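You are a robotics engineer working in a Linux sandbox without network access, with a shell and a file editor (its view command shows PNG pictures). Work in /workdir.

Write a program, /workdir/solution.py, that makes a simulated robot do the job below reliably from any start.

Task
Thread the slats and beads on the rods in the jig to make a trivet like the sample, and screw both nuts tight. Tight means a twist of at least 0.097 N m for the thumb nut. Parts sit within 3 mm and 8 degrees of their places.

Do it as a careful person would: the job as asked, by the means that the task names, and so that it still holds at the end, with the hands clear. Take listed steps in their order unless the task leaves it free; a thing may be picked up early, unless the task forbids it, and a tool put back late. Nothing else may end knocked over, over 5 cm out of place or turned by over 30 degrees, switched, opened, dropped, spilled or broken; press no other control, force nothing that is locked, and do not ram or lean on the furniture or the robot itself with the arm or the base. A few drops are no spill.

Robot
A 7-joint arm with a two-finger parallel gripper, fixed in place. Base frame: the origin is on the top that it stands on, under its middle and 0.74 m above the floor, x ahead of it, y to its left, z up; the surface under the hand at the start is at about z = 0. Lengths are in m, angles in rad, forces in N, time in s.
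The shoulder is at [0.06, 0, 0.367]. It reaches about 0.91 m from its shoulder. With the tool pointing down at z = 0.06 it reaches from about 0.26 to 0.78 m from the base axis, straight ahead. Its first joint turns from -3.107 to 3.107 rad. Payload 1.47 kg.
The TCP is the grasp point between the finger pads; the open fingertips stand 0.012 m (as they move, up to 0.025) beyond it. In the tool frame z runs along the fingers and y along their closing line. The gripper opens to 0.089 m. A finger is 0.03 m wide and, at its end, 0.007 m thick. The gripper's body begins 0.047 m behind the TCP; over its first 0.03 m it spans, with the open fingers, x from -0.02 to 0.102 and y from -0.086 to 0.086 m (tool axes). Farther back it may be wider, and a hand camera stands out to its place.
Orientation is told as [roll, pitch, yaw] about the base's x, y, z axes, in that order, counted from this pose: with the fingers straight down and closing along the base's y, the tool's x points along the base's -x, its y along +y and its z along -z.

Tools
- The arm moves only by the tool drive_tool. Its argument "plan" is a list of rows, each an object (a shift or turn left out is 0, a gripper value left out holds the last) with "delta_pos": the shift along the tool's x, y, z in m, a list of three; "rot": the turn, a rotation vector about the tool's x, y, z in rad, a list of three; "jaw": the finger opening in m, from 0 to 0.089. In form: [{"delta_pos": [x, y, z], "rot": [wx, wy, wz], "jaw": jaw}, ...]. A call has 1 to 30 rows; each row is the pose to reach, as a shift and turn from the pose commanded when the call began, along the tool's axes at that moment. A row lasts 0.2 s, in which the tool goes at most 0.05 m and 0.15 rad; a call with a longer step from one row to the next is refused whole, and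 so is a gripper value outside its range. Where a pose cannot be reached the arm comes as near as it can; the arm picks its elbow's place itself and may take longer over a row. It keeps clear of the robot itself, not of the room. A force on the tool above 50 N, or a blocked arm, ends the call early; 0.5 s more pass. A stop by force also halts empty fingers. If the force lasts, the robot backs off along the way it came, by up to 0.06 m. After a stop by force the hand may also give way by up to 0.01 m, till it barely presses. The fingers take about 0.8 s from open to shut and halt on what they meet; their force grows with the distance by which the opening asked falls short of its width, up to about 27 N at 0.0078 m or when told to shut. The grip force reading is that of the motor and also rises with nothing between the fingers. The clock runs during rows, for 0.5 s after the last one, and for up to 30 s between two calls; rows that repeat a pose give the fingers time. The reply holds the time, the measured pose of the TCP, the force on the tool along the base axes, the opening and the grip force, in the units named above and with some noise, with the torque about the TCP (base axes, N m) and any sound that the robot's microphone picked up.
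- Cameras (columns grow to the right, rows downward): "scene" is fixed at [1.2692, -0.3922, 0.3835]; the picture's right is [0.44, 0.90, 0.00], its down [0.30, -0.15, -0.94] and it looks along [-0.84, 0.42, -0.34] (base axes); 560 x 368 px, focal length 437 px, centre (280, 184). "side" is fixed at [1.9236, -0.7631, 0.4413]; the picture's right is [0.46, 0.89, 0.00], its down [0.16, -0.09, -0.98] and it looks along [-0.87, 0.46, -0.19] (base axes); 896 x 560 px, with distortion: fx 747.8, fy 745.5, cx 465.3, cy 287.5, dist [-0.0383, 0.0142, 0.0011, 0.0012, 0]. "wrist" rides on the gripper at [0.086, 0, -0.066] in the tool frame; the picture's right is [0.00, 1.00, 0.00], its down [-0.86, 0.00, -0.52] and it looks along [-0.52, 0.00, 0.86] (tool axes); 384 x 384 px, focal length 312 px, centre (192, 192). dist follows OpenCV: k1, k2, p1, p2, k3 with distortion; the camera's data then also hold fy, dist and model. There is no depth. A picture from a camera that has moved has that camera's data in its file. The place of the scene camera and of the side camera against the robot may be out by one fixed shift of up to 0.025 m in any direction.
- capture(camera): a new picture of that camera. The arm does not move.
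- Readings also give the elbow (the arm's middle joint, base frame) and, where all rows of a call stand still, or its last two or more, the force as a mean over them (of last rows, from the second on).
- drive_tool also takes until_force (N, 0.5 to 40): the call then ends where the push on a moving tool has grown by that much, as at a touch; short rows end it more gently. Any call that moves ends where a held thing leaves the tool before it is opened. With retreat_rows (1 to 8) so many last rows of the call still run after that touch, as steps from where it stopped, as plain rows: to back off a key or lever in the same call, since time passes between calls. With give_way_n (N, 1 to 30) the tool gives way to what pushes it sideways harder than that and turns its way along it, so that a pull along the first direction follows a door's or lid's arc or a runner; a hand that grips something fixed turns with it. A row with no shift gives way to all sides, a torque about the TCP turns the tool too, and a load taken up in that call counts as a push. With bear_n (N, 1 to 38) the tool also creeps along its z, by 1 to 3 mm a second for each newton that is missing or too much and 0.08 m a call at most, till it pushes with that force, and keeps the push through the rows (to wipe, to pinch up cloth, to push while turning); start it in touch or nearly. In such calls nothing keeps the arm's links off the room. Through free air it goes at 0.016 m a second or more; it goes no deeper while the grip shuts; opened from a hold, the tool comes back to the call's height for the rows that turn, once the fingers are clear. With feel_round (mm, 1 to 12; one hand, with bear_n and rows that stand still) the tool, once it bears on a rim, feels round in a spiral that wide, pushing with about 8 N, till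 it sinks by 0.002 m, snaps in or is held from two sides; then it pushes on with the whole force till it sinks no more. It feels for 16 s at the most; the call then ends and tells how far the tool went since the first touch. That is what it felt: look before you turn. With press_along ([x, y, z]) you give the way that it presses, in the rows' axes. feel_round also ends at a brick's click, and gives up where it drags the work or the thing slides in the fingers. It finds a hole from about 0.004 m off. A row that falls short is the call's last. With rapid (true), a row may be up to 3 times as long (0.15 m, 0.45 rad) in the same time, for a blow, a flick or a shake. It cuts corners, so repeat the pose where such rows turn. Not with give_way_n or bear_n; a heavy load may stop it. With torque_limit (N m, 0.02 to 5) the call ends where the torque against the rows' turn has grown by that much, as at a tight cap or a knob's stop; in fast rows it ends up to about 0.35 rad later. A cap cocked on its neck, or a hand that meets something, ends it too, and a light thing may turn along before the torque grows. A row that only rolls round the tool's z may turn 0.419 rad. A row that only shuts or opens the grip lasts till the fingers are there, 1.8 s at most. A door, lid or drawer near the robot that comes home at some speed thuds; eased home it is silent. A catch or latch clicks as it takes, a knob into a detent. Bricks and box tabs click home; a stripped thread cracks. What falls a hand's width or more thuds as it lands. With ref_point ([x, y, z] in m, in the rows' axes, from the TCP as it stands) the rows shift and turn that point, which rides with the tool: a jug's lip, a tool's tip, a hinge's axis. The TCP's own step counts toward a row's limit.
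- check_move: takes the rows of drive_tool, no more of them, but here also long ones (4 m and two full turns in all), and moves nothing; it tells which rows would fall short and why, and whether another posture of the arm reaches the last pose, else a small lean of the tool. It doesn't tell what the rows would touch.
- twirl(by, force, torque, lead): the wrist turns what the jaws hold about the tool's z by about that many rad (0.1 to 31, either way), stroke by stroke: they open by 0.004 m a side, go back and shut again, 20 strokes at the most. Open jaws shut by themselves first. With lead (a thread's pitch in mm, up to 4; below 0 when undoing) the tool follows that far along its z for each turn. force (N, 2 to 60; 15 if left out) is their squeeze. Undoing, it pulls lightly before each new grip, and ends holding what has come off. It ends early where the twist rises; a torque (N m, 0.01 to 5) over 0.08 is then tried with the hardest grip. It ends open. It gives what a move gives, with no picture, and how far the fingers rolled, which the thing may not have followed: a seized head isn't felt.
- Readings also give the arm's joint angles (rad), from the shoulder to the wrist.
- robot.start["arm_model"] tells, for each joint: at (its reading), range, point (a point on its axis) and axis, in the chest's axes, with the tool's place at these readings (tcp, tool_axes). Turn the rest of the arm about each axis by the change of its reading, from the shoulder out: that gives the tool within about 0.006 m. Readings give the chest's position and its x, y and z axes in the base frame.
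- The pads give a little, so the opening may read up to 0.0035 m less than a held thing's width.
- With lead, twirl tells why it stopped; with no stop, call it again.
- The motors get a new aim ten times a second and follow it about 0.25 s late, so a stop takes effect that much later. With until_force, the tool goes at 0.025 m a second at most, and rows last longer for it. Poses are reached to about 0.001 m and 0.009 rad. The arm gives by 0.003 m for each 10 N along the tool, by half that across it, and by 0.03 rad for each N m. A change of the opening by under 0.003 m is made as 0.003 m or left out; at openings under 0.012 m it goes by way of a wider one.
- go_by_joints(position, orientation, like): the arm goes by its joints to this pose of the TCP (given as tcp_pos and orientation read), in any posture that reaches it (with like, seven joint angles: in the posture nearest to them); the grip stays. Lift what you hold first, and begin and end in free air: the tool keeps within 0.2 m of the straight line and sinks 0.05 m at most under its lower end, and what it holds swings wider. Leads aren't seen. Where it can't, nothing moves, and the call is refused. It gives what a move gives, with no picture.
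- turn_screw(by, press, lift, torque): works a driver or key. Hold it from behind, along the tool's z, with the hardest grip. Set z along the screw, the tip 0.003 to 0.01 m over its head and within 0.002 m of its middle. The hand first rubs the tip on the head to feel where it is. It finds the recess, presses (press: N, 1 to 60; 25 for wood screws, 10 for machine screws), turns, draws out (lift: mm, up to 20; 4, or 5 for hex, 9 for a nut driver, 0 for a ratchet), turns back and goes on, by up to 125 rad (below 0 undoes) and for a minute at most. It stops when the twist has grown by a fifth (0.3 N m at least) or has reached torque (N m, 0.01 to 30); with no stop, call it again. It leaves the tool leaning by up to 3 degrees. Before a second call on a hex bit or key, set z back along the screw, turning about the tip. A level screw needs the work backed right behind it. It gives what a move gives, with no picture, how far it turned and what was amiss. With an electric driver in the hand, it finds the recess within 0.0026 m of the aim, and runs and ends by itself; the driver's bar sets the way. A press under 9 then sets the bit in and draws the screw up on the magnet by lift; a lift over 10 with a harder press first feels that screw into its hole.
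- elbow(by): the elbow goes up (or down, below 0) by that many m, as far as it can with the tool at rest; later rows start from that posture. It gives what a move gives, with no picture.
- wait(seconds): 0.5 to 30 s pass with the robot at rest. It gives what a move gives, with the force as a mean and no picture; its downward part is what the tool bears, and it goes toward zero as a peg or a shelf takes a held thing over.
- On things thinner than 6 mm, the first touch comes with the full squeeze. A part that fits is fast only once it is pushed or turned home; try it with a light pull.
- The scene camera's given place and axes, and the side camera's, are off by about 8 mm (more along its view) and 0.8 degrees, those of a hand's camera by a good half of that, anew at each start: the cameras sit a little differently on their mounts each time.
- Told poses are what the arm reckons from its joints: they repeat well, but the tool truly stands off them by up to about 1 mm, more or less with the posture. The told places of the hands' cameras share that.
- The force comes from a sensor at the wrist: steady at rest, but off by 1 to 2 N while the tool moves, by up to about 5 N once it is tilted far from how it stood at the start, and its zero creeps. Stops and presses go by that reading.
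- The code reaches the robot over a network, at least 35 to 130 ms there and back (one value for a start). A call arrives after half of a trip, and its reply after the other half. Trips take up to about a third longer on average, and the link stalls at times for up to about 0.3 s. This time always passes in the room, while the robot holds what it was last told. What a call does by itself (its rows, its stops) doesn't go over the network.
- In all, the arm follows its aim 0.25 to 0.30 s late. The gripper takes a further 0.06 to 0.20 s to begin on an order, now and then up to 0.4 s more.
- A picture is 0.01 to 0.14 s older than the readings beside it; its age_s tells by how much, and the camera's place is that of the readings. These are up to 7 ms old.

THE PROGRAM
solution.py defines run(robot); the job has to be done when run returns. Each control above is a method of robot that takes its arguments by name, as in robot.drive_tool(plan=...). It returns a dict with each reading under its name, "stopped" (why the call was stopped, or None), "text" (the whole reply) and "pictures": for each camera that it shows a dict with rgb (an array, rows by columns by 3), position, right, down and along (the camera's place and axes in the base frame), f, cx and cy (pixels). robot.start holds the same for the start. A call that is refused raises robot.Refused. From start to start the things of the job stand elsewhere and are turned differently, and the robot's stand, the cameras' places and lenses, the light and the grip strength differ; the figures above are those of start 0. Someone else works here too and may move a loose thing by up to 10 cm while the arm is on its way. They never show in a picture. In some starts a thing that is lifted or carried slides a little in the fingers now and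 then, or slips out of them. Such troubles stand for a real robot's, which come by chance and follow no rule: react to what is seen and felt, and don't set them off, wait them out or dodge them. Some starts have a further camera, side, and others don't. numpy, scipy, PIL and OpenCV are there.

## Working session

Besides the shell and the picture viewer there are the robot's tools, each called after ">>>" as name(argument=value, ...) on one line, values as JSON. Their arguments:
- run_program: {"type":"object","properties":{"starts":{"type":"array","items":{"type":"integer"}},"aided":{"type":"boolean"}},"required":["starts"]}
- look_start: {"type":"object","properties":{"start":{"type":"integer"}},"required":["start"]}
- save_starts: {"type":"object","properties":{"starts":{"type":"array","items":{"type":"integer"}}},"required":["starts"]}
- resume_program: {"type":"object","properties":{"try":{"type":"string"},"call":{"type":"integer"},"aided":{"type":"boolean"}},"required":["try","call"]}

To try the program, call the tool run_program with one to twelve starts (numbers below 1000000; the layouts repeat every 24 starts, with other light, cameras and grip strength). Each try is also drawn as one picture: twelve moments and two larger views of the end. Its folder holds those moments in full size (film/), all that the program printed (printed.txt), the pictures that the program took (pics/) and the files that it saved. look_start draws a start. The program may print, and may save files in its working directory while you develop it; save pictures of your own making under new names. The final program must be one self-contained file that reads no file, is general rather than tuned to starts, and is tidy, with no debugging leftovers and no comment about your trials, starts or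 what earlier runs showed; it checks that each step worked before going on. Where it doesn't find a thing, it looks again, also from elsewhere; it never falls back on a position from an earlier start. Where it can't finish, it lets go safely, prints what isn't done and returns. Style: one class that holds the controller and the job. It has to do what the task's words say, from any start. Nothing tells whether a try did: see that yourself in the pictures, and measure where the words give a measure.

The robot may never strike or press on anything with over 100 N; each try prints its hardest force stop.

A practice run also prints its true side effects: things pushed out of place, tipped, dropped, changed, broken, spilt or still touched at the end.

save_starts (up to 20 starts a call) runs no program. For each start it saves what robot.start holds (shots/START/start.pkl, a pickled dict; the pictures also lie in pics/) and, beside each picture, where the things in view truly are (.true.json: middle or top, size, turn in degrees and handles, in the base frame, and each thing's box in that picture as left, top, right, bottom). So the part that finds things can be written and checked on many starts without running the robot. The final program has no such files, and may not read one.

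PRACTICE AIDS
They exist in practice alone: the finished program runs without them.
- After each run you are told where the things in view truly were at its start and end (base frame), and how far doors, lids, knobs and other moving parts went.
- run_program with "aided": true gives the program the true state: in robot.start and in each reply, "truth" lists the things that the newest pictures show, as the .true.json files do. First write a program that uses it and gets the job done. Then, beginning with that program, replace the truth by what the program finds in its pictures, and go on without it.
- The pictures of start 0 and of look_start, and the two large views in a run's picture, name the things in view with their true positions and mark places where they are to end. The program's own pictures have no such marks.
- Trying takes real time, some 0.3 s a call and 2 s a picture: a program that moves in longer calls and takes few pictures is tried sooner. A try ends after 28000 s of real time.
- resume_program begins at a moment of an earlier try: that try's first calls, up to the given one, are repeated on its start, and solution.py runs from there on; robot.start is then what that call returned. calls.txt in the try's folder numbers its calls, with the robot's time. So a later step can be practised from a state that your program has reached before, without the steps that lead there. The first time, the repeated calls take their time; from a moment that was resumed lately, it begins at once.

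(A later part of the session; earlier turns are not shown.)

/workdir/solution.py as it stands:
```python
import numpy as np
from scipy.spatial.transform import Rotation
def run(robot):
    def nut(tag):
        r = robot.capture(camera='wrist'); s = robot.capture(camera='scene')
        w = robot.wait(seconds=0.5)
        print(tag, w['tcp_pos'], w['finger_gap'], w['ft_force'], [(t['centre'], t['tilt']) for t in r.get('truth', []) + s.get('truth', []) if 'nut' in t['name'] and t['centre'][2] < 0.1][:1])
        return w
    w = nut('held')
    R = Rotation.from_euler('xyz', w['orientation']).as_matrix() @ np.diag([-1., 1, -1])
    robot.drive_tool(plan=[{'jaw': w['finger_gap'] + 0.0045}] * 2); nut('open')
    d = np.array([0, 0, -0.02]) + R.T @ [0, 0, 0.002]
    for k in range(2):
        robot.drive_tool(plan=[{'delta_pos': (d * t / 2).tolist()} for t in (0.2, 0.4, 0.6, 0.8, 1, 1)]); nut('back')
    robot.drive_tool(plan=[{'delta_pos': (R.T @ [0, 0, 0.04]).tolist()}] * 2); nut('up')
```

```bash
cd /workdir && cp /tmp/final_v4.py solution.py && md5sum solution.py && wc -l src/*.py && cat dev/mk.sh && ls dev && cat src/a_head.py
```

```text
9550097c00754624afa50b9f4bb1d07d  solution.py
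  142 src/a_head.py
  190 src/b_motion.py
  296 src/c_vision.py
  360 src/d_survey.py
  201 src/e_plan.py
  163 src/f_handle.py
  227 src/g_build.py
    4 src/z_run.py
 1583 total
#!/bin/bash
# build solution.py from src (+ optional experiment file)
cd /workdir
if [ -n "$1" ]; then cat src/[a-y]_*.py dev/rec.py $1 > solution.py; else cat src/*.py > solution.py; fi
python3 -m py_compile solution.py
base.py
calls.py
caps.py
col.py
dbg.py
e1.py
e10.py
e11.py
e12.py
e2.py
e3.py
e4.py
e5.py
e6.py
e7.py
e8.py
e9.py
ed.py
jl.py
maps.py
mk.sh
mont.py
ortho.py
picrun.py
rec.py
refus.py
replay.py
snap.py
snap_013_start1_655.pkl
summ.py
t1.py
t10.py
t11.py
t12.py
t13.py
t14.py
t17.py
t2.py
t21.py
t3.py
t4.py
t5.py
t6.py
t7.py
t8.py
t9.py
t_525.py
t_bias.py
t_cal.py
t_cl.py
t_drag.py
t_far.py
t_far10.py
t_far11.py
t_h.py
t_jig.py
t_lean.py
t_low.py
t_m.py
t_n1.py
t_n2.py
t_n3.py
t_near.py
t_o2.py
t_order.py
t_plan.py
t_s3.py
t_s4.py
t_s5.py
t_samp.py
t_st.py
t_wr.py
t_wr2.py
t_wr3.py
truth.py
vis.py
vis2.py
x_look.py
x_nut.py
"""Build a trivet: thread beads and slats on the jig's two rods and screw on the nuts.

The scene camera only tells on which side the table is. All measuring is done
with the wrist camera, whose mount is first calibrated on the beads. The order of
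the slats is read from the sample. Each part is measured from close by, gripped,
checked in the hand, lowered on its rod under a force guard and then seen or felt
to be seated. Parts that lie awkwardly are first set down upright on a clear spot,
and one that is lost is searched for. The nuts are turned till the wrist's torque
sensor shows that they are tight.
Units are m, rad and N, in the base frame.
"""
from itertools import product
from types import SimpleNamespace as Record

import cv2
import numpy as np
from scipy import ndimage
from scipy.optimize import least_squares
from scipy.spatial import KDTree
from scipy.spatial.transform import Rotation

UP = np.array([0.0, 0.0, 1.0])
CIRCLE = np.array([[np.cos(angle), np.sin(angle), 0] for angle in np.arange(24) * np.pi / 12])
QUARTER_TURNS = Rotation.create_group("O").as_matrix()

# The robot.
SHOULDER = np.array([0.06, 0.0, 0.0])
WRIST = (0.2468, 0.0761)  # the wrist's centre: behind the TCP and beside the tool's axis
REACH = (0.15, 0.6485)  # from the shoulder to the wrist's centre
MAST = -0.95  # the first joint's angle at which the upper arm leans back toward the mast
ZERO_ORIENTATION = np.diag([-1.0, 1.0, -1.0])
CAMERA_PLACE = np.array([0.0865, 0.0, -0.0661])
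CAMERA_TILT = np.arcsin(0.517)
CAMERA_AXES = Rotation.from_euler("zy", [np.pi / 2, -CAMERA_TILT]).as_matrix()
TIP = 0.025  # nearly shut fingertips, beyond the TCP
WIDE = 0.089
HAND_BOXES = np.array([  # lower and upper corners in tool axes
    [[-0.024, -0.052, -0.075], [0.036, 0.052, -0.047]],
    [[-0.038, -0.060, -0.150], [0.038, 0.060, -0.075]],
    [[-0.055, -0.020, -0.120], [-0.030, 0.020, -0.075]],
    [[0.068, -0.015, -0.088], [0.105, 0.015, -0.052]],
    [[0.030, -0.008, -0.125], [0.080, 0.008, -0.075]],
    [[-0.045, -0.045, -0.300], [0.045, 0.045, -0.150]]])
PLATE = np.array([[-0.14, -0.13, 0.06], [0.14, 0.25, 0.10]])

# The kit. Round parts are given by their outline: (radius, height from the middle).
SLAT = np.array([0.153, 0.016, 0.015])
PROFILE = {
    "bead": [(0.0050, -0.0063), (0.0062, -0.0050), (0.0069, -0.0015), (0.0069, 0.0015),
             (0.0062, 0.0050), (0.0050, 0.0063)],
    "nut": [(0.0075, -0.0086), (0.0075, 0.0025), (0.0063, 0.0058), (0.003, 0.008), (0.001, 0.0086)]}
HEIGHT = {"bead": 0.0126, "nut": 0.0172, "pale": SLAT[2], "dark": SLAT[2]}
WIDTH = {"bead": 0.014, "nut": 0.015, "pale": SLAT[1], "dark": SLAT[1]}
JIG = np.array([0.200, 0.070, 0.022])
FIRST_SLAT_TOP = 0.0265
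ROD_OFFSET = 0.048
HOLE_RADIUS = 0.0030
ROD_RADIUS = 0.002
ROD_TOP = 0.174
THREAD_PITCH = 0.0008
TIGHT = 0.097  # N m
NUT_GRIP = 0.020  # the TCP stands this far above the middle of a nut that it turns
STROKE = 5.2  # the wrist's turn between two grips on a nut
SAMPLE_TOP = 0.189  # height of the sample's top slat
SAMPLE_BOXES = np.array([[[-0.091, -0.031, 0], [0.091, 0.031, 0.041]],
                         [[-0.078, -0.010, 0], [0.078, 0.010, 0.211]]])
LAYERS = 5  # slats above the first one, each on two beads
BOARD_TOP = 0.012  # the peg board
RAIL_TOP = 0.010  # the rack
BEND = 0.12  # a slanting way to or from the table turns upright at this height
CRUISE = 0.26  # above this height the hand is clear of everything
LOW = 0.045  # parts are carried at this height where nothing is in the way


def turn(vector):
    """Rotation matrix of a rotation vector."""
    return cv2.Rodrigues(np.asarray(vector, float))[0]


def turn_vector(matrix):
    return Rotation.from_matrix(matrix).as_rotvec()


def wrap(angle):
    return (angle + np.pi) % (2 * np.pi) - np.pi


def bearing(vector):
    return np.arctan2(vector[1], vector[0])


def norm(vector):
    return np.linalg.norm(vector, axis=-1)


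def hand(heading, pitch=0.0, roll=0.0):
    """Tool axes with the camera toward heading; pitch swings the fingertips that way."""
    return (turn(heading * UP) @ turn([roll, 0, 0]) @ turn([0, -pitch, 0])
            @ np.diag([1.0, -1.0, -1.0]))


def lattice(low, high, step):
    """Points that fill a box, its corners included."""
    axes = [np.linspace(a, b, int(np.ceil((b - a) / step)) + 1) for a, b in zip(low, high)]
    return np.stack(np.meshgrid(*axes, indexing="ij"), -1).reshape(-1, 3)


def probe(image, pixels, method=cv2.INTER_LINEAR):
    """Values of an image at a two-dimensional array of pixel places; 0 outside."""
    pixels = np.asarray(pixels, np.float32)
    return cv2.remap(np.asarray(image, np.float32), pixels[..., 0], pixels[..., 1], method)


class TrivetMaker:
    """Controller and job. A part is a record of its kind, middle c and axes R."""

    def __init__(self, robot):
        self.robot = robot
        self.arm = {key: np.array(value) for key, value in robot.start["arm_model"].items()}
        self.chest = np.array(robot.start["chest position"])
        self.read(robot.start)
        self.aim = (self.p, self.R)  # the pose last commanded
        self.exit_way = UP  # the clear way up from there
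        self.mount = np.zeros(6)  # the camera's shift and turn on its mount
        self.offsets = np.zeros(6)  # told camera places against the tool's: in base and tool axes
        self.table_colour = None
        self.wood_hue = 0.58
        self.jig = None
        self.sample = None
        self.rods = []
        self.scenery = np.zeros((0, 3))
        self.free_table = np.zeros((0, 3))
        self.loose = []
        self.order = []  # the colours of the sample's slats, from the bottom up
        self.wanted = {"bead": 2 * LAYERS, "slat": LAYERS, "nut": 2}
        self.failures = []  # places where a pick went wrong
        self.barred = []  # poses that the arm could not get to
        self.searches = 0
        self.held = None  # the part in the fingers, in tool axes
        self.deck = FIRST_SLAT_TOP  # height of the stack's top slat
        self.stack = [self.deck, self.deck]  # height reached on each rod
```

```bash
cd /workdir && cat src/c_vision.py
```

```text
    # ------------------------------------------------------------------ pictures

    def look(self):
        """Take a wrist picture and return it as a view."""
        return self.view(self.robot.capture(camera="wrist")["pictures"]["wrist"])

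    def view(self, picture):
        """A picture's tool pose and colour maps, the colours taken relative to the table's."""
        axes = np.column_stack([picture["right"], picture["down"], picture["along"]])
        R = Rotation.from_matrix(axes @ CAMERA_AXES.T).as_matrix()
        p = picture["position"] - R @ (CAMERA_PLACE + self.offsets[3:]) - self.offsets[:3]
        colour = np.log(cv2.GaussianBlur(picture["rgb"].astype(np.float32), (0, 0), 0.7) + 4)
        if self.table_colour is None:
            lit = colour[colour.mean(-1) > np.log(50)]
            blue = lit[:, 2] - lit[:, 0]
            self.table_colour = np.median(lit[abs(blue - np.percentile(blue, 75)) < 0.06], 0)
        colour -= self.table_colour
        warm = colour[..., 0] - colour[..., 2]
        view = Record(p=p, R=R, reading=self.p, f=picture["f"], gap=self.gap,
                      centre=np.array([picture["cx"], picture["cy"]]) - 0.5,
                      root=np.exp(colour / 2), light=np.exp(colour.mean(-1)), warm=warm,
                      hue=(colour[..., 1] - colour[..., 2]) / np.maximum(warm, 0.2))
        view.clear = self.unhidden(view)
        return view

    def camera(self, view, mount=None):
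        mount = self.mount if mount is None else mount
        return view.p + view.R @ (CAMERA_PLACE + mount[:3]), view.R @ CAMERA_AXES @ turn(mount[3:])

    def project(self, view, points, mount=None):
        place, axes = self.camera(view, mount)
        seen = (points - place) @ axes
        return view.f * seen[..., :2] / np.maximum(seen[..., 2:], 1e-3) + view.centre

    def ray(self, view, pixel):
        return self.camera(view)[1] @ np.r_[(pixel - view.centre) / view.f, 1]

    def on_level(self, view, pixel, z):
        place, ray = self.camera(view)[0], self.ray(view, pixel)
        return place + ray * (z - place[2]) / ray[2]

    @staticmethod
    def finger_boxes(gap):
        """Boxes round the fingers in tool axes, the two fingertips first."""
        tip = np.sqrt(0.055 ** 2 - (gap / 2 - 0.009) ** 2) - 0.030
        boxes = []
        for thickness, back, front in ((0.007, 0.040, 0), (0.012, 0.040, 0.012),
                                       (0.022, 0.055, 0.034), (0.040, 0.095, 0.050)):
            for side in (-1, 1):
                inner, outer = side * gap / 2, side * (gap / 2 + thickness)
                boxes.append([[-0.015, min(inner, outer), tip - back],
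                              [0.015, max(inner, outer), tip - front]])
        return np.array(boxes)

    def unhidden(self, view):
        """Mask of the pixels that the fingers do not cover."""
        mask = np.ones(view.light.shape, np.uint8)
        for low, high in self.finger_boxes(view.gap):
            pixels = self.project(view, lattice(low, high, 1.0) @ view.R.T + view.p)
            cv2.fillConvexPoly(mask, cv2.convexHull(pixels.round().astype(np.int32)), 0)
        mask[[0, -1]] = mask[:, [0, -1]] = 0
        return cv2.erode(mask, np.ones((5, 5), np.uint8)) > 0

    def mask(self, view, kind):
        hue = view.hue - self.wood_hue
        if kind == "dark":
            return (view.warm > 0.36) & (hue < -0.085) & (view.light > 0.2)
        if kind == "pale":
            return (view.warm > 0.55) & (hue > 0.032)
        if kind == "nut":
            return (view.warm > 0.5) & (hue > 0.07)
        if kind == "wood":
            return (view.warm > 0.5) & (hue > -0.085) & (hue < 0.032)
        if kind == "table":
            return (view.warm < 0.16) & (view.light > 0.3)
        size = int(view.f * 0.03 / self.camera(view)[0][2]) | 1
        around = cv2.morphologyEx(view.light, cv2.MORPH_CLOSE, np.ones((size, size), np.uint8))
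        return (view.light < 0.66 * around) & (view.hue * view.warm < 0.55)

    # ------------------------------------------------------------------ finding parts

    @staticmethod
    def shape(kind):
        """Corners of a part's outer shape in its own axes; z is along its holes."""
        if kind not in PROFILE:
            return lattice(-SLAT / 2, SLAT / 2, 1.0)
        return np.vstack([radius * CIRCLE + height * UP for radius, height in PROFILE[kind]])

    def surface(self, part):
        points = self.shape(part.kind) if part.kind in PROFILE else lattice(-SLAT / 2, SLAT / 2, 0.006)
        return points @ part.R.T + part.c

    def detect(self, view, kind):
        """Rough places of the parts of one kind in one view."""
        return self.detect_round(view, kind) if kind in PROFILE else self.detect_slats(view, kind)

    def detect_round(self, view, kind):
        mask = ndimage.binary_fill_holes(self.mask(view, kind)).astype(np.uint8)
        _, _, blobs, middles = cv2.connectedComponentsWithStats(mask)
        found = []
        for (_, _, width, height, area), middle in zip(blobs[1:], middles[1:]):
            if area < 15 or not view.clear[int(middle[1]), int(middle[0])]:
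                continue
            c = self.on_level(view, middle, HEIGHT[kind] / 2)
            outline = cv2.convexHull(self.project(view, c + self.shape(kind)).astype(np.float32))
            low, high = outline.min((0, 1)), outline.max((0, 1))
            if (0.5 < area / cv2.contourArea(outline) < 1.9
                    and (np.array([width, height]) < 1.5 * (high - low) + 1).all()
                    and low.min() > 2 and (high < np.array(mask.shape[::-1]) - 3).all()):
                found.append(Record(kind=kind, c=c, R=np.eye(3)))
        return found

    def detect_slats(self, view, kind, level=0.012):
        """Match a bar of a slat's size, at all angles, against the view laid flat."""
        middle = self.on_level(view, view.centre, level)
        steps = np.arange(-132, 133) * 0.0025
        plane = middle + np.stack([*np.meshgrid(steps, steps), np.zeros((265, 265))], -1)
        flat = probe(self.mask(view, kind), self.project(view, plane))
        x, y = np.meshgrid(steps[94:171], steps[94:171])
        angles, scores = np.arange(36) * np.pi / 36, []
        for angle in angles:
            along = abs(x * np.cos(angle) + y * np.sin(angle))
            across = abs(y * np.cos(angle) - x * np.sin(angle))
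            core = (along < 0.074) & (across < 0.005)
            sides = (along < 0.074) & (across > 0.019) & (across < 0.025)
            ends = (along > 0.085) & (along < 0.095) & (across < 0.005)
            bar = core / core.sum() - 0.7 * sides / sides.sum() - 0.5 * ends / ends.sum()
            scores.append(cv2.filter2D(flat, -1, bar.astype(np.float32), borderType=cv2.BORDER_CONSTANT))
        scores = np.array(scores)
        best, found = cv2.GaussianBlur(scores.max(0), (0, 0), 1), []
        while best.max() > 0.62:
            row, column = np.unravel_index(best.argmax(), best.shape)
            c, R = plane[row, column], turn(angles[scores[:, row, column].argmax()] * UP)
            found.append(Record(kind=kind, c=c - 0.004 * UP, R=R))
            best[(abs((plane - c) @ R)[..., :2] < [0.1, 0.014]).all(-1)] = 0
        return found

    def outline(self, view, part, size=SLAT, holes=False):
        """Points on a part's visible edges, in its own axes, and their normals in the picture.

        The third result is 1 for points on the silhouette, where the normals point outward.
        """
        if part.kind in PROFILE:
            corners = self.shape(part.kind)
            pixels = self.project(view, corners @ part.R.T + part.c).astype(np.float32)
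            ring = corners[cv2.convexHull(pixels, returnPoints=False)[:, 0]]
            edges = [(a, b, 0, 1) for a, b in zip(ring, np.roll(ring, -1, 0))]
        else:
            eye, edges = (self.camera(view)[0] - part.c) @ part.R, []
            for axis, *sides in product(range(3), (-1, 1), (-1, 1)):
                corner, along = np.roll([0, *sides], axis) * size / 2, np.eye(3)[axis] * size / 2
                faces_seen = (np.sign(corner) * eye > size / 2).sum()
                if faces_seen:
                    edges.append((corner - along, corner + along, 2.5, faces_seen == 1))
            for x in (-ROD_OFFSET, ROD_OFFSET) * holes:
                ring = HOLE_RADIUS * CIRCLE + [x, 0, np.sign(eye[2]) * (size[2] / 2 - 0.0008)]
                edges += [(a, b, 0, 0) for a, b in zip(ring, np.roll(ring, -1, 0))]
        starts, ends, margins, outer = map(np.array, zip(*edges))
        first, last = self.project(view, np.array([starts, ends]) @ part.R.T + part.c)
        lengths = np.maximum(norm(last - first), 1e-6)
        normals = (last - first)[:, ::-1] * [1, -1] / lengths[:, None]
        normals[(normals * (first - self.project(view, part.c))).sum(1) < 0] *= -1
        counts = np.clip(lengths / 2, 1, 50).astype(int) * (lengths > 2 * margins)
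        edge = np.repeat(np.arange(len(edges)), counts)
        share = (np.arange(len(edge)) - (np.cumsum(counts) - counts)[edge] + 0.5) / counts[edge]
        share += (1 - 2 * share) * (margins / lengths)[edge]
        return starts[edge] + share[:, None] * (ends - starts)[edge], normals[edge], outer[edge]

    @staticmethod
    def nearest_edges(view, pixels, normals, reach, dark_inside):
        """Offset in px and weight of the best edge along each normal, and which were in sight."""
        offsets = np.arange(-reach - 0.5, reach + 0.6, 0.25)
        lines = pixels[:, None] + normals[:, None] * offsets[:, None]
        sideways = normals[:, None, ::-1] * [0.7, -0.7]
        colours = sum(probe(view.root, lines + k * sideways, cv2.INTER_CUBIC) for k in (-1, 0, 1)) / 3
        change, offsets = colours[:, 4:] - colours[:, :-4], offsets[2:-2]
        strength = change.sum(-1) / 3 ** 0.5 if dark_inside else norm(change)
        best = (strength * np.exp(-0.5 * (offsets / reach) ** 2)).argmax(1)
        in_sight = probe(view.clear, lines).min(1) > 0.99
        weight = np.clip(strength[np.arange(len(best)), best] / 0.03, 0, 1)
        return offsets[best], weight * in_sight * (best > 0) * (best < len(offsets) - 1), in_sight

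    def fit(self, part, views, freedom, reaches=(5, 4, 3, 2, 2), **model):
        """Move a part's model till its edges lie on those in the views.

        freedom tells how far it may shift along and turn about its own axes; its silhouette
        may also swell by a little, as blur makes it. The result's support is the number of
        edge points that were found, its match their share.
        """
        part = Record(**vars(part))
        for reach in reaches:
            terms = []
            for view in views:
                own, normals, outer = self.outline(view, part, **model)
                if len(own):
                    points = own @ part.R.T + part.c
                    pixels = self.project(view, points)
                    moved = self.project(view, points + 1e-4 * part.R.T[:, None])
                    slope = ((moved - pixels) * normals).sum(-1).T / 1e-4
                    slope = np.c_[np.c_[slope, np.cross(own, slope)] * freedom, 0.15 * outer]
                    terms.append((slope, *self.nearest_edges(view, pixels, normals, reach, part.kind == "bead")))
            if not terms:
                return Record(**{**vars(part), "support": 0, "match": 0})
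            slopes, offsets, weights, in_sight = (np.concatenate(term) for term in zip(*terms))
            step = np.zeros(7)
            for _ in range(4):
                trust = weights / (1 + ((offsets - slopes @ step) / (0.3 * reach)) ** 2)
                step = np.linalg.solve((slopes.T * trust) @ slopes + np.eye(7), (slopes.T * trust) @ offsets)
            part.c = part.c + part.R @ (step[:3] * freedom[:3])
            part.R = part.R @ turn(step[3:6] * freedom[3:])
        part.support = (weights * np.exp(-0.5 * ((offsets - slopes @ step) / 0.6) ** 2)).sum()
        part.match = part.support / max(in_sight.sum(), 8)
        return part

    @staticmethod
    def gather(views, kind, sightings):
        """Group the sightings of one kind by place; each group lists (view, part)."""
        groups = []
        for view, parts in zip(views, sightings):
            for part in parts:
                for group in groups:
                    first = group[0][1]
                    if (norm(np.mean([seen.c for _, seen in group], 0) - part.c) < 0.022
                            and group[-1][0] is not view
                            and (kind in PROFILE or abs(first.R[:, 0] @ part.R[:, 0]) > 0.97)):
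                        group.append((view, part))
                        break
                else:
                    groups.append([(view, part)])
        return sorted(groups, key=len, reverse=True)

    def covers(self, view, corners, points):
        """Whether the convex body with these corners hides each point, or lies behind it."""
        hull = cv2.convexHull(self.project(view, corners).astype(np.float32))
        return [cv2.pointPolygonTest(hull, tuple(pixel.tolist()), False) >= 0
                for pixel in self.project(view, points)]

    def hole_contrast(self, part, views):
        """How clearly the views show holes where the part should have them."""
        places, rim = ([0], 0.0052) if part.kind in PROFILE else ([-ROD_OFFSET, ROD_OFFSET], 0.0062)
        contrasts, weights = [0], [1e-6]
        for view, x, side in product(views, places, (-1,) if part.kind == "nut" else (-1, 1)):
            middle = np.array([x, 0, side * HEIGHT[part.kind] / 2])
            eye = (self.camera(view)[0] - part.c) @ part.R - middle
            pixels = self.project(view, (middle + np.array([0.0013 * CIRCLE, rim * CIRCLE])) @ part.R.T + part.c)
            if side * eye[2] > 0.35 * norm(eye) and probe(view.clear, pixels).min() > 0.99:
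                inside, around = np.log(probe(view.root, pixels))
                contrasts.append(2 * np.median(norm(inside - np.median(around, 0))) / 3 ** 0.5)
                weights.append(side * eye[2] / norm(eye) ** 3)
        return np.average(contrasts, weights=weights)

    def attitude(self, part, views):
        """Fit a part as it may stand or lie, and return the best fit."""
        fit = self.round_attitude if part.kind in PROFILE else self.slat_attitude
        part = fit(part, sorted(views, key=lambda view: norm(self.camera(view)[0] - part.c))[:6])
        part.upright = abs(part.R[2, 2]) > 0.7
        return part

    def rested(self, part, R, supports):
        """The part with these axes, set on the support that is near its underside, if one is."""
        part = Record(**{**vars(part), "R": R})
        rises = np.array(supports) - self.surface(part)[:, 2].min()
        rise = rises[abs(rises).argmin()]
        part.c = part.c + rise * UP * (abs(rise) < 0.005 or rises[0] > 0)
        return part

    def round_attitude(self, part, views):
        supports = (0, BOARD_TOP, JIG[2], self.deck)
        fits = [self.fit(self.rested(part, np.eye(3), supports), views, [0.01, 0.01, 0, 0, 0, 0])]
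        for yaw in np.arange(12 if part.kind == "nut" else 6) * np.pi / 6:
            lying = self.rested(part, turn(yaw * UP) @ turn([0, np.pi / 2, 0]), supports)
            fits.append(self.fit(lying, views, [0, 0.01, 0.01, 0.3, 0, 0], (4, 2, 2)))
        for fit in fits:
            fit.holes = self.hole_contrast(fit, views)
        return max(fits, key=lambda fit: fit.match + 0.4 * min(fit.holes, 0.7) * (part.kind == "bead"))

    def slat_attitude(self, part, views):
        fits = [self.fit(Record(**{**vars(part), "R": self.face_up(part.R) @ turn([roll, 0, 0])}),
                         views, [0.01, 0.01, 0.01, 0.1, 0.1, 0.1]) for roll in (-0.25, 0, 0.25)]
        part = max(fits, key=lambda fit: fit.match)
        level = self.rested(part, turn(bearing(part.R[:, 0]) * UP), (0, RAIL_TOP, BOARD_TOP, JIG[2]))
        level = self.fit(level, views, [0.01, 0.01, 0, 0, 0, 0.1])
        if (part.c[2] < 0.009 or abs(part.R[2, 0]) < 0.035) and level.match > part.match - 0.12:
            part = level
        else:
            part = self.rested(part, self.face_up(part.R), (0,))
        part.holes = self.hole_contrast(part, views)
        if part.holes < 0.35:
            part.R = part.R @ turn([np.pi / 2, 0, 0])
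        return part

    @staticmethod
    def face_up(R):
        """A slat's axes turned about its length so that z is the normal of its upper face."""
        return max((R @ turn([quarter * np.pi / 2, 0, 0]) for quarter in range(4)), key=lambda R: R[2, 2])
```

```bash
cd /workdir && cat src/d_survey.py
```

```text
    # ------------------------------------------------------------------ survey

    def table_bearing(self):
        """Direction of the blue table top, from the scene picture."""
        picture = self.robot.start["pictures"]["scene"]
        floor = lattice([-0.9, -0.9, 0], [0.9, 0.9, 0], 0.01)
        seen = (floor - picture["position"]) @ np.column_stack(
            [picture["right"], picture["down"], picture["along"]])
        pixels = picture["f"] * seen[:, :2] / np.maximum(seen[:, 2:], 1e-3) + [picture["cx"], picture["cy"]]
        colour = probe(cv2.GaussianBlur(picture["rgb"], (0, 0), 1.5), pixels[None])[0] + 10
        usable = (colour.sum(1) > 40) & (norm(floor) > 0.45) & (norm(floor) < 0.9)
        blue = np.log(colour[usable, 2] / colour[usable, 0])
        return bearing(floor[usable][blue > np.percentile(blue, 92) - 0.13].mean(0))

    def jig_in(self, view):
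        """The jig's first slat in a view: a dark slat with plain wood along both sides."""
        wood = self.mask(view, "wood") | self.mask(view, "pale")
        flanks = np.array([[x, y, 0] for x in np.linspace(-0.085, 0.085, 12) for y in (-0.025, 0.025)])
        beyond = flanks * [0.8, 2, 1]
        for slat in self.detect_slats(view, "dark", FIRST_SLAT_TOP):
            c = np.r_[slat.c[:2], FIRST_SLAT_TOP]
            share = [probe(wood, self.project(view, points @ slat.R.T + c)[None]).mean()
                     for points in (flanks, beyond)]
            if share[0] > 0.8 and share[1] < 0.55:
                outward = slat.R[:, 0] @ (c - SHOULDER) > 0
                return Record(kind="dark", c=c, R=slat.R @ turn(0 * UP if outward else np.pi * UP))
        return None

    def find_jig(self, shift):
        """Look down on the table from high up till the jig is in view."""
        middle = self.table_bearing() - 0.12 + 4 * shift
        self.go(np.r_[self.p[:2], 0.42])
        for swing, radius in ((0, 0.42), (-0.4, 0.42), (0.3, 0.42), (0, 0.6), (-0.8, 0.42)):
            self.travel(turn((middle + swing) * UP) @ [radius, 0, 0.42], hand(middle + swing, CAMERA_TILT))
            self.table_colour = None
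            view = self.look()
            self.jig = self.jig_in(view)
            if self.jig:
                return view
        raise RuntimeError("the jig was not found")

    def overview(self, shift=0.0):
        """Views of the whole working area, from different sides."""
        facing = bearing(self.jig.c)
        views = []
        for x, y, z, heading, pitch in (
                (0.30, -0.17, 0.38, -0.6, 0.30), (0.36, -0.06, 0.33, -0.3, 0.05),
                (0.34, 0.10, 0.33, 0.3, 0.15),
                (0.38, 0.22, 0.40, 0.9, 0.40), (0.54, 0.20, 0.38, 1.1, 0.40),
                (0.72, 0.15, 0.34, 0.2, 0.50), (0.77, 0.00, 0.34, 0.0, 0.60),
                (0.75, -0.14, 0.34, -0.2, 0.50), (0.66, -0.06, 0.34, -0.3, 0.70),
                (0.50, -0.12, 0.34, -0.9, 0.35)):
            self.travel(turn(facing * UP) @ [x - shift, y - shift, z + shift],
                        hand(facing + heading, pitch), jaw=WIDE)
            views.append(self.look())
        return views

    def jig_views(self, poses, shift):
        views = []
        for x, y, z, heading in poses:
            self.travel(self.jig.c * [1, 1, 0] + self.jig.R @ [x - shift / 2, y, z + shift / 2],
                        hand(bearing(self.jig.R[:, 0]) + heading))
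            views.append(self.look())
        return views

    def align(self, views):
        """Take out the fixed offsets between the camera's told places and the tool's readings."""
        terms = np.array([np.c_[np.eye(3), view.R] for view in views])
        errors = np.concatenate([view.p - view.reading for view in views])
        rows = np.vstack([*terms, np.diag([0.6, 0.6, 0.6, 0.1, 0.1, 0.1])])
        offsets = np.linalg.lstsq(rows, np.r_[errors, np.zeros(6)], rcond=None)[0]
        self.offsets += offsets
        for view, term in zip(views, terms):
            view.p = view.p - term @ offsets

    def calibrate(self, views):
        """Find the camera's place on the hand from beads that several views show."""
        sightings = [[self.fit_across(bead, view) for bead in self.detect(view, "bead")] for view in views]
        groups = [group for group in self.gather(views, "bead", sightings) if len(group) >= 3]
        if len(groups) < 4:
            raise RuntimeError("too few beads were seen to calibrate the camera")
        pixels = [[self.project(view, bead.c) for view, bead in group] for group in groups]

        def misfit(values):
            mount, beads = values[:6], values[6:].reshape(-1, 3)
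            errors = [self.project(view, c, mount) - pixel
                      for c, group, seen in zip(beads, groups, pixels)
                      for (view, _), pixel in zip(group, seen)]
            return np.concatenate(errors + [mount / 0.05, (beads[:, 2] - HEIGHT["bead"] / 2) * on_table / 0.002])

        values = np.concatenate([self.mount] + [np.mean([bead.c for _, bead in group], 0) for group in groups])
        on_table = np.zeros(len(groups))
        for loss, scale in (("soft_l1", 1.0), ("cauchy", 0.3), ("cauchy", 0.3)):
            values = least_squares(misfit, values, loss=loss, f_scale=scale, x_scale=0.001, max_nfev=40).x
            on_table = abs(values[8::3] - HEIGHT["bead"] / 2) < 0.005
        if np.median(abs(misfit(values))) > 0.4:
            raise RuntimeError("the camera's calibration does not fit the pictures")
        self.mount = values[:6]
        for view in views:
            view.clear = self.unhidden(view)

    def fit_across(self, part, view):
        """Fit a part to one view without changing its height."""
        return self.fit(part, [view], [0.01, 0.01, 0, 0, 0, 0], (3, 2, 2))

    def measure_rod(self, guess, views):
        """Place of an upright rod from the sideways offsets of its two edges in each view."""
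        offsets = np.arange(-60, 61) * 1e-4
        heights = np.linspace(0.09, ROD_TOP - 0.006, 60)
        lines = []
        for view in views:
            across = np.cross(guess - self.camera(view)[0], UP)
            across /= norm(across)
            pixels = self.project(view, guess + heights[:, None, None] * UP + offsets[:, None] * across)
            in_sight = probe(view.clear, pixels).min(1) > 0.99
            if in_sight.sum() < 20:
                continue
            colours = probe(view.root, pixels[in_sight], cv2.INTER_CUBIC)
            change = np.minimum(norm(colours[:, 6:] - colours[:, :-6]), 0.12).mean(0)
            span = round(2 * ROD_RADIUS / 1e-4)
            both = ndimage.gaussian_filter1d(change[span:] * change[:-span], 2)
            lines.append(np.r_[across[:2], (both.argmax() - (len(both) - 1) / 2) * 1e-4])
        lines = np.array(lines)
        if len(lines) < 3:
            raise RuntimeError("a rod is not in sight")
        result = least_squares(lambda shift: lines[:, :2] @ shift - lines[:, 2], np.zeros(2),
                               loss="soft_l1", f_scale=2e-4, x_scale=1e-3)
        return guess + np.r_[result.x, 0]

    def measure_jig(self, views, close_views):
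        """Place the rods: roughly by the first slat, then by their own edges."""
        rough = self.jig_in(views[0]) or self.jig
        starts = [Record(kind="dark", c=rough.c - 0.001 * UP + x * rough.R[:, 0], R=rough.R)
                  for x in np.arange(-4, 5) * 0.007]
        slat = max((self.fit(start, views, [0.01, 0.01, 0.003, 0, 0, 0.1], size=np.r_[SLAT[:2], 0.002])
                    for start in starts), key=lambda slat: slat.support)
        guesses = [slat.c * [1, 1, 0] + side * ROD_OFFSET * slat.R[:, 0] for side in (-1, 1)]
        rods = [self.measure_rod(guess, close_views) for guess in guesses]
        if slat.match < 0.4 or max(norm(np.subtract(rods, guesses))) > 0.0025:
            raise RuntimeError("the rods were not found on the jig")
        self.rods = rods
        self.jig = Record(kind="dark", c=np.mean(rods, 0), R=turn(bearing(rods[1] - rods[0]) * UP))

    def find_sample(self, views):
        """Place the sample by its top slat."""
        slats = [self.fit(slat, views, [0.01, 0.01, 0.003, 0, 0, 0.1])
                 for view in views for slat in self.detect_slats(view, "pale", SAMPLE_TOP)]
        slats = [slat for slat in slats if slat.match > 0.5 and abs(slat.c[2] + 0.004 - SAMPLE_TOP) < 0.008]
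        if not slats:
            raise RuntimeError("the sample was not found")
        self.sample = max(slats, key=lambda slat: slat.support)
        self.sample.c[2] = 0

    def read_sample(self):
        """Note the colours of the sample's slats, and where they end, from views of its sides."""
        heights = SAMPLE_TOP - SLAT[2] / 2 - np.arange(LAYERS)[::-1] * (SLAT[2] + HEIGHT["bead"])
        along = self.sample.c + np.arange(-75, 76)[:, None] * 0.002 * self.sample.R[:, 0]
        front = self.sample.R[:, 1] * np.sign((self.jig.c - self.sample.c) @ self.sample.R[:, 1])
        votes = np.zeros((LAYERS, len(along)))
        for side, swing in product((front, -front), (0, 0.5, -0.5, 0.9, -0.9)):
            faces = along + side * SLAT[1] / 2 + heights[:, None, None] * UP
            for view in self.view_of(faces.mean((0, 1)), bearing(side) + swing, (-0.3, -0.1), 0.34):
                pale_or_dark = np.sign(view.hue - self.wood_hue + 0.035) * (view.warm > 0.5) * view.clear
                votes += probe(pale_or_dark, self.project(view, faces))
            paleness = ndimage.uniform_filter1d(votes, round(SLAT[0] / 0.002), mode="constant")
            middle = abs(paleness).sum(0).argmax()
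            if abs(paleness[:, middle]).min() > 0.4:
                self.sample.c = along[middle]
                self.order = ["pale" if value > 0 else "dark" for value in paleness[:, middle]]
                self.wanted.pop("slat", None)
                self.wanted.update(pale=self.order.count("pale"), dark=self.order.count("dark"))
                return
        raise RuntimeError("the colours of the sample's slats could not be made out")

    def towers(self, step=1.0):
        """Sets of points that fill the sample's boxes, the stack, and the parts on top of that."""
        boxes = [[[*(-SLAT[:2] / 2), JIG[2]], [*(SLAT[:2] / 2), self.deck]]]
        for x, height in zip((-ROD_OFFSET, ROD_OFFSET), self.stack):
            boxes.append([[x - 0.007, -0.007, self.deck], [x + 0.007, 0.007, height]])
        return [lattice(*box, step) @ tower.R.T + tower.c
                for tower, own in ((self.sample, SAMPLE_BOXES), (self.jig, boxes)) for box in own]

    def sightings(self, view, kind):
        parts = self.detect(view, kind)
        if not parts:
            return []
        hidden = np.any([self.covers(view, tower, np.array([part.c for part in parts]))
                         for tower in [*self.towers(), lattice(PLATE[0] * [1, 1, 0], PLATE[1], 1.0)]], 0)
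        return [part for part, out in zip(parts, hidden) if not out]

    @staticmethod
    def overlap(part, other):
        """Whether a part's middle lies in the place that another takes up."""
        offset = (part.c - other.c) * [1, 1, 0]
        if other.kind in PROFILE:
            return norm(offset) < 0.011
        along = offset @ other.R[:, 0]
        return abs(along) < SLAT[0] / 2 + 0.003 and norm(offset - along * other.R[:, 0]) < 0.012

    def list_parts(self, views):
        """List the loose parts that the views agree on; return the sightings left in doubt."""
        self.loose, doubtful = [], []
        for kinds in (("pale", "dark"), ("nut",), ("bead",)):
            groups = [group for kind in kinds
                      for group in self.gather(views, kind, [self.sightings(view, kind) for view in views])]
            for group in sorted(groups, key=len, reverse=True):
                part = Record(kind=group[0][1].kind, c=np.mean([seen.c for _, seen in group], 0),
                              R=group[0][1].R, views=[view for view, _ in group])
                if self.wanted[part.kind] == 0 or any(self.overlap(part, other) for other in self.loose):
                    continue
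                if part.kind not in PROFILE:
                    part.views = [view for view in views if probe(view.clear, self.project(view, part.c)[None, None])]
                if len(part.views) > 1:
                    turning = 0 if part.kind in PROFILE else 0.1
                    part = self.fit(part, part.views, [0.01, 0.01, 0.01, 0, turning, turning])
                    if part.match > 0.3 and 0 < part.c[2] < 0.04:
                        part = self.attitude(part, part.views)
                    if part.match > 0.6 and 0.003 < part.c[2] < 0.036:
                        self.loose.append(part)
                        continue
                doubtful.append(self.fit_across(group[0][1], group[0][0]))
        return sorted((part for part in doubtful if part.match > 0.4), key=lambda part: -part.match)

    def short_of(self, kind):
        return sum(part.kind == kind for part in self.loose) < self.wanted[kind]

    def view_of(self, place, heading, pitches, height):
        """A view of a place from a camera at this height, with the first pitch that works."""
        points = self.obstacles()
        for pitch in pitches:
            R = hand(heading, pitch)
            sight = R @ CAMERA_AXES[:, 2]
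            p = place + sight * (height - place[2]) / sight[2] - R @ CAMERA_PLACE
            if norm((p - SHOULDER)[:2]) > 0.22 and self.best_pose([Record(p=p, R=R, gap=WIDE, cost=0)], points):
                return [self.look()] if self.travel(p, R) else []
        return []

    def scan(self, places, views):
        """Try a missing bead or nut at these places, given in the jig's axes; list one that fits."""
        places = np.array(places) @ self.jig.R.T + self.jig.c
        for kind in filter(self.short_of, PROFILE):
            fits = [self.fit(Record(kind=kind, c=c + 0.007 * UP, R=np.eye(3), views=views), views,
                             [0.003, 0.003, 0.001, 0, 0, 0], (8, 5, 3, 2)) for c in places]
            fits = [fit for fit in fits if min(norm((self.rods - fit.c)[:, :2])) > 0.007
                    and not any(self.overlap(fit, other) for other in self.loose)]
            for fit in sorted(fits, key=lambda fit: -fit.match)[:3]:
                part = self.attitude(fit, views)
                if (part.match > 0.6 and min(norm((self.rods - part.c)[:, :2])) > 0.006
                        and abs(self.surface(part)[:, 2].min() - places[0, 2]) < 0.001):
                    self.loose.append(part)
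                    break

    def list_strays(self):
        """List the beads and nuts that have come to rest beside the stack on the jig, or on its top."""
        middle, heading, all_views = self.jig.c + self.deck * UP, bearing(self.jig.R[:, 0]), []
        for side in (-1, 1):
            views = [view for swing in (1.9, 1.1)
                     for view in self.view_of(middle, heading + side * swing, (-0.2, 0.1), 0.33)]
            ledge = lattice([-0.096, 0.005, JIG[2]], [0.096, 0.03, JIG[2]], 0.009)
            self.scan(ledge[(abs(ledge[:, :2]) > SLAT[:2] / 2 + 0.005).any(1)] * [1, side, 1], views)
            all_views += views
        self.scan(lattice([-0.072, 0, self.deck], [0.072, 0, self.deck], 0.006), all_views)

    def take_stock(self, views):
        """List the loose parts, looking again where some are missing, and map the scenery."""
        doubtful = self.list_parts(views)
        self.map_scenery(views)
        for part in [part for part in doubtful if self.short_of(part.kind)][:8]:
            if self.short_of(part.kind) and not any(self.overlap(part, other) for other in self.loose):
                for swing in (-0.5, 0.5):
                    heading = bearing(part.c - SHOULDER) + swing
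                    views = views + self.view_of(part.c, heading, (0.25, 0.5, 0.75, 0), 0.38)
                self.list_parts(views)
        if any(self.short_of(kind) for kind in self.wanted):
            views = views + self.overview(0.03)
            self.list_parts(views)
        if any(map(self.short_of, PROFILE)):
            self.list_strays()
        self.map_scenery(views)

    def search(self):
        """Look the table over anew, after something was not where it should be."""
        self.searches += 1
        if self.searches > 14:
            raise RuntimeError("too many steps have gone wrong")
        self.take_stock(self.overview())

    def share(self, views, masks, points):
        """For each point: the share of the views that show it in their mask, and their number."""
        hits, counts = np.zeros(len(points)), np.zeros(len(points))
        for view, mask in zip(views, masks):
            column, row = self.project(view, points).round().clip(0, len(mask) - 1).astype(int).T
            counts += view.clear[row, column]
            hits += (view.clear & mask)[row, column]
        return hits / np.maximum(counts, 1), counts

    def clutter(self, views, across, edge):
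        """Points on the other things that stand toward the wall, each taken to be tall."""
        masks = [self.mask(view, "table").astype(np.uint8) for view in views]
        known = self.towers() + [self.surface(part) for part in self.loose]
        for (view, mask), body in product(zip(views, masks), known):
            hull = cv2.convexHull(self.project(view, body).clip(-2000, 2000).round().astype(np.int32))
            cv2.fillConvexPoly(mask, hull, 1)
            cv2.polylines(mask, [hull], True, 1, 5)
        floor = (self.jig.c + np.arange(-0.15, 0.4, 0.004)[:, None, None] * self.jig.R[:, 0]
                 + np.arange(0.25, edge - 0.01, 0.004)[:, None] * across)
        bare, counts = self.share(views, masks, floor.reshape(-1, 3))
        covered = ndimage.binary_closing(((bare < 0.55) & (counts > 0)).reshape(floor.shape[:2]), np.ones((3, 3)))
        covered = ndimage.binary_opening(covered, np.ones((5, 5)))
        rim = floor[covered & ~ndimage.binary_erosion(covered)]
        return np.vstack([rim + height * UP for height in np.arange(1, 12) * 0.01])

    def map_scenery(self, views):
        """Points on what stands about, and the bare places of the table."""
        level = lattice(self.jig.c - [0.55, 0.55, 0], self.jig.c + [0.55, 0.55, 0], 0.003)
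        bare, counts = self.share(views, [self.mask(view, "table") for view in views], level)
        self.free_table = level[(bare > 0.7) & (counts >= 2)]

        wood, _ = self.share(views, [view.warm > 0.55 for view in views], level + BOARD_TOP * UP)
        flat = level[wood > 0.6] + BOARD_TOP * UP
        for part in self.loose:
            if part.c[2] < 0.0135:
                axes = turn(bearing(part.R[:, 0]) * UP)
                reach = [0.012, 0.012] if part.kind in PROFILE else SLAT[:2] / 2 + 0.005
                flat = flat[(abs((flat - part.c) @ axes)[:, :2] > reach).any(1)]

        across = self.jig.R[:, 1] * np.sign((self.sample.c - self.jig.c) @ self.jig.R[:, 1])
        edge = max(0.4, np.percentile((self.free_table - self.jig.c) @ across, 99.8))
        clutter = self.clutter(views, across, edge)
        wall = lattice([-0.6, 0, 0], [0.5, 0, 0.6], 0.02) @ self.jig.R.T + self.jig.c + edge * across
        block = lattice(JIG * [-0.5, -0.5, 1], JIG * [0.5, 0.5, 1], 0.004) @ self.jig.R.T + self.jig.c
        column = lattice([0.01, -0.05, 0.1], [0.11, 0.05, 0.4], 0.015)
        self.scenery = np.vstack([flat, clutter, wall, block, lattice(*PLATE, 0.01), column])

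    def get_bearings(self, shift):
        """Calibrate the camera and place the jig and the sample. Returns the views taken."""
        views = [self.find_jig(shift)] + self.overview(shift)
        wood = [view.hue[cv2.erode((view.warm > 0.55).astype(np.uint8), np.ones((15, 15))) > 0] for view in views]
        self.wood_hue = np.median(np.concatenate(wood))
        views += self.jig_views([(0, -0.03, 0.27, -1.7), (0, 0.03, 0.27, 1.7)], shift)
        close_views = self.jig_views([(-0.01, 0.055, 0.25, 0), (-0.10, 0.055, 0.25, 0),
                                      (-0.10, -0.055, 0.25, 0), (-0.01, -0.055, 0.25, 0)], shift)
        self.align(views + close_views)
        self.calibrate(views + close_views)
        self.measure_jig(views, close_views + views[-2:])
        self.find_sample(views)
        return views + close_views

    def survey(self):
        """Map the work place, looking again from other places where that fails."""
        for shift in (0, 0.04, 0.02):
            try:
                views = self.get_bearings(shift)
                self.map_scenery(views)
                self.read_sample()
                return self.take_stock(views)
            except RuntimeError as problem:
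                print(f"Looking again: {problem}.")
        raise RuntimeError("the work place could not be measured")
```

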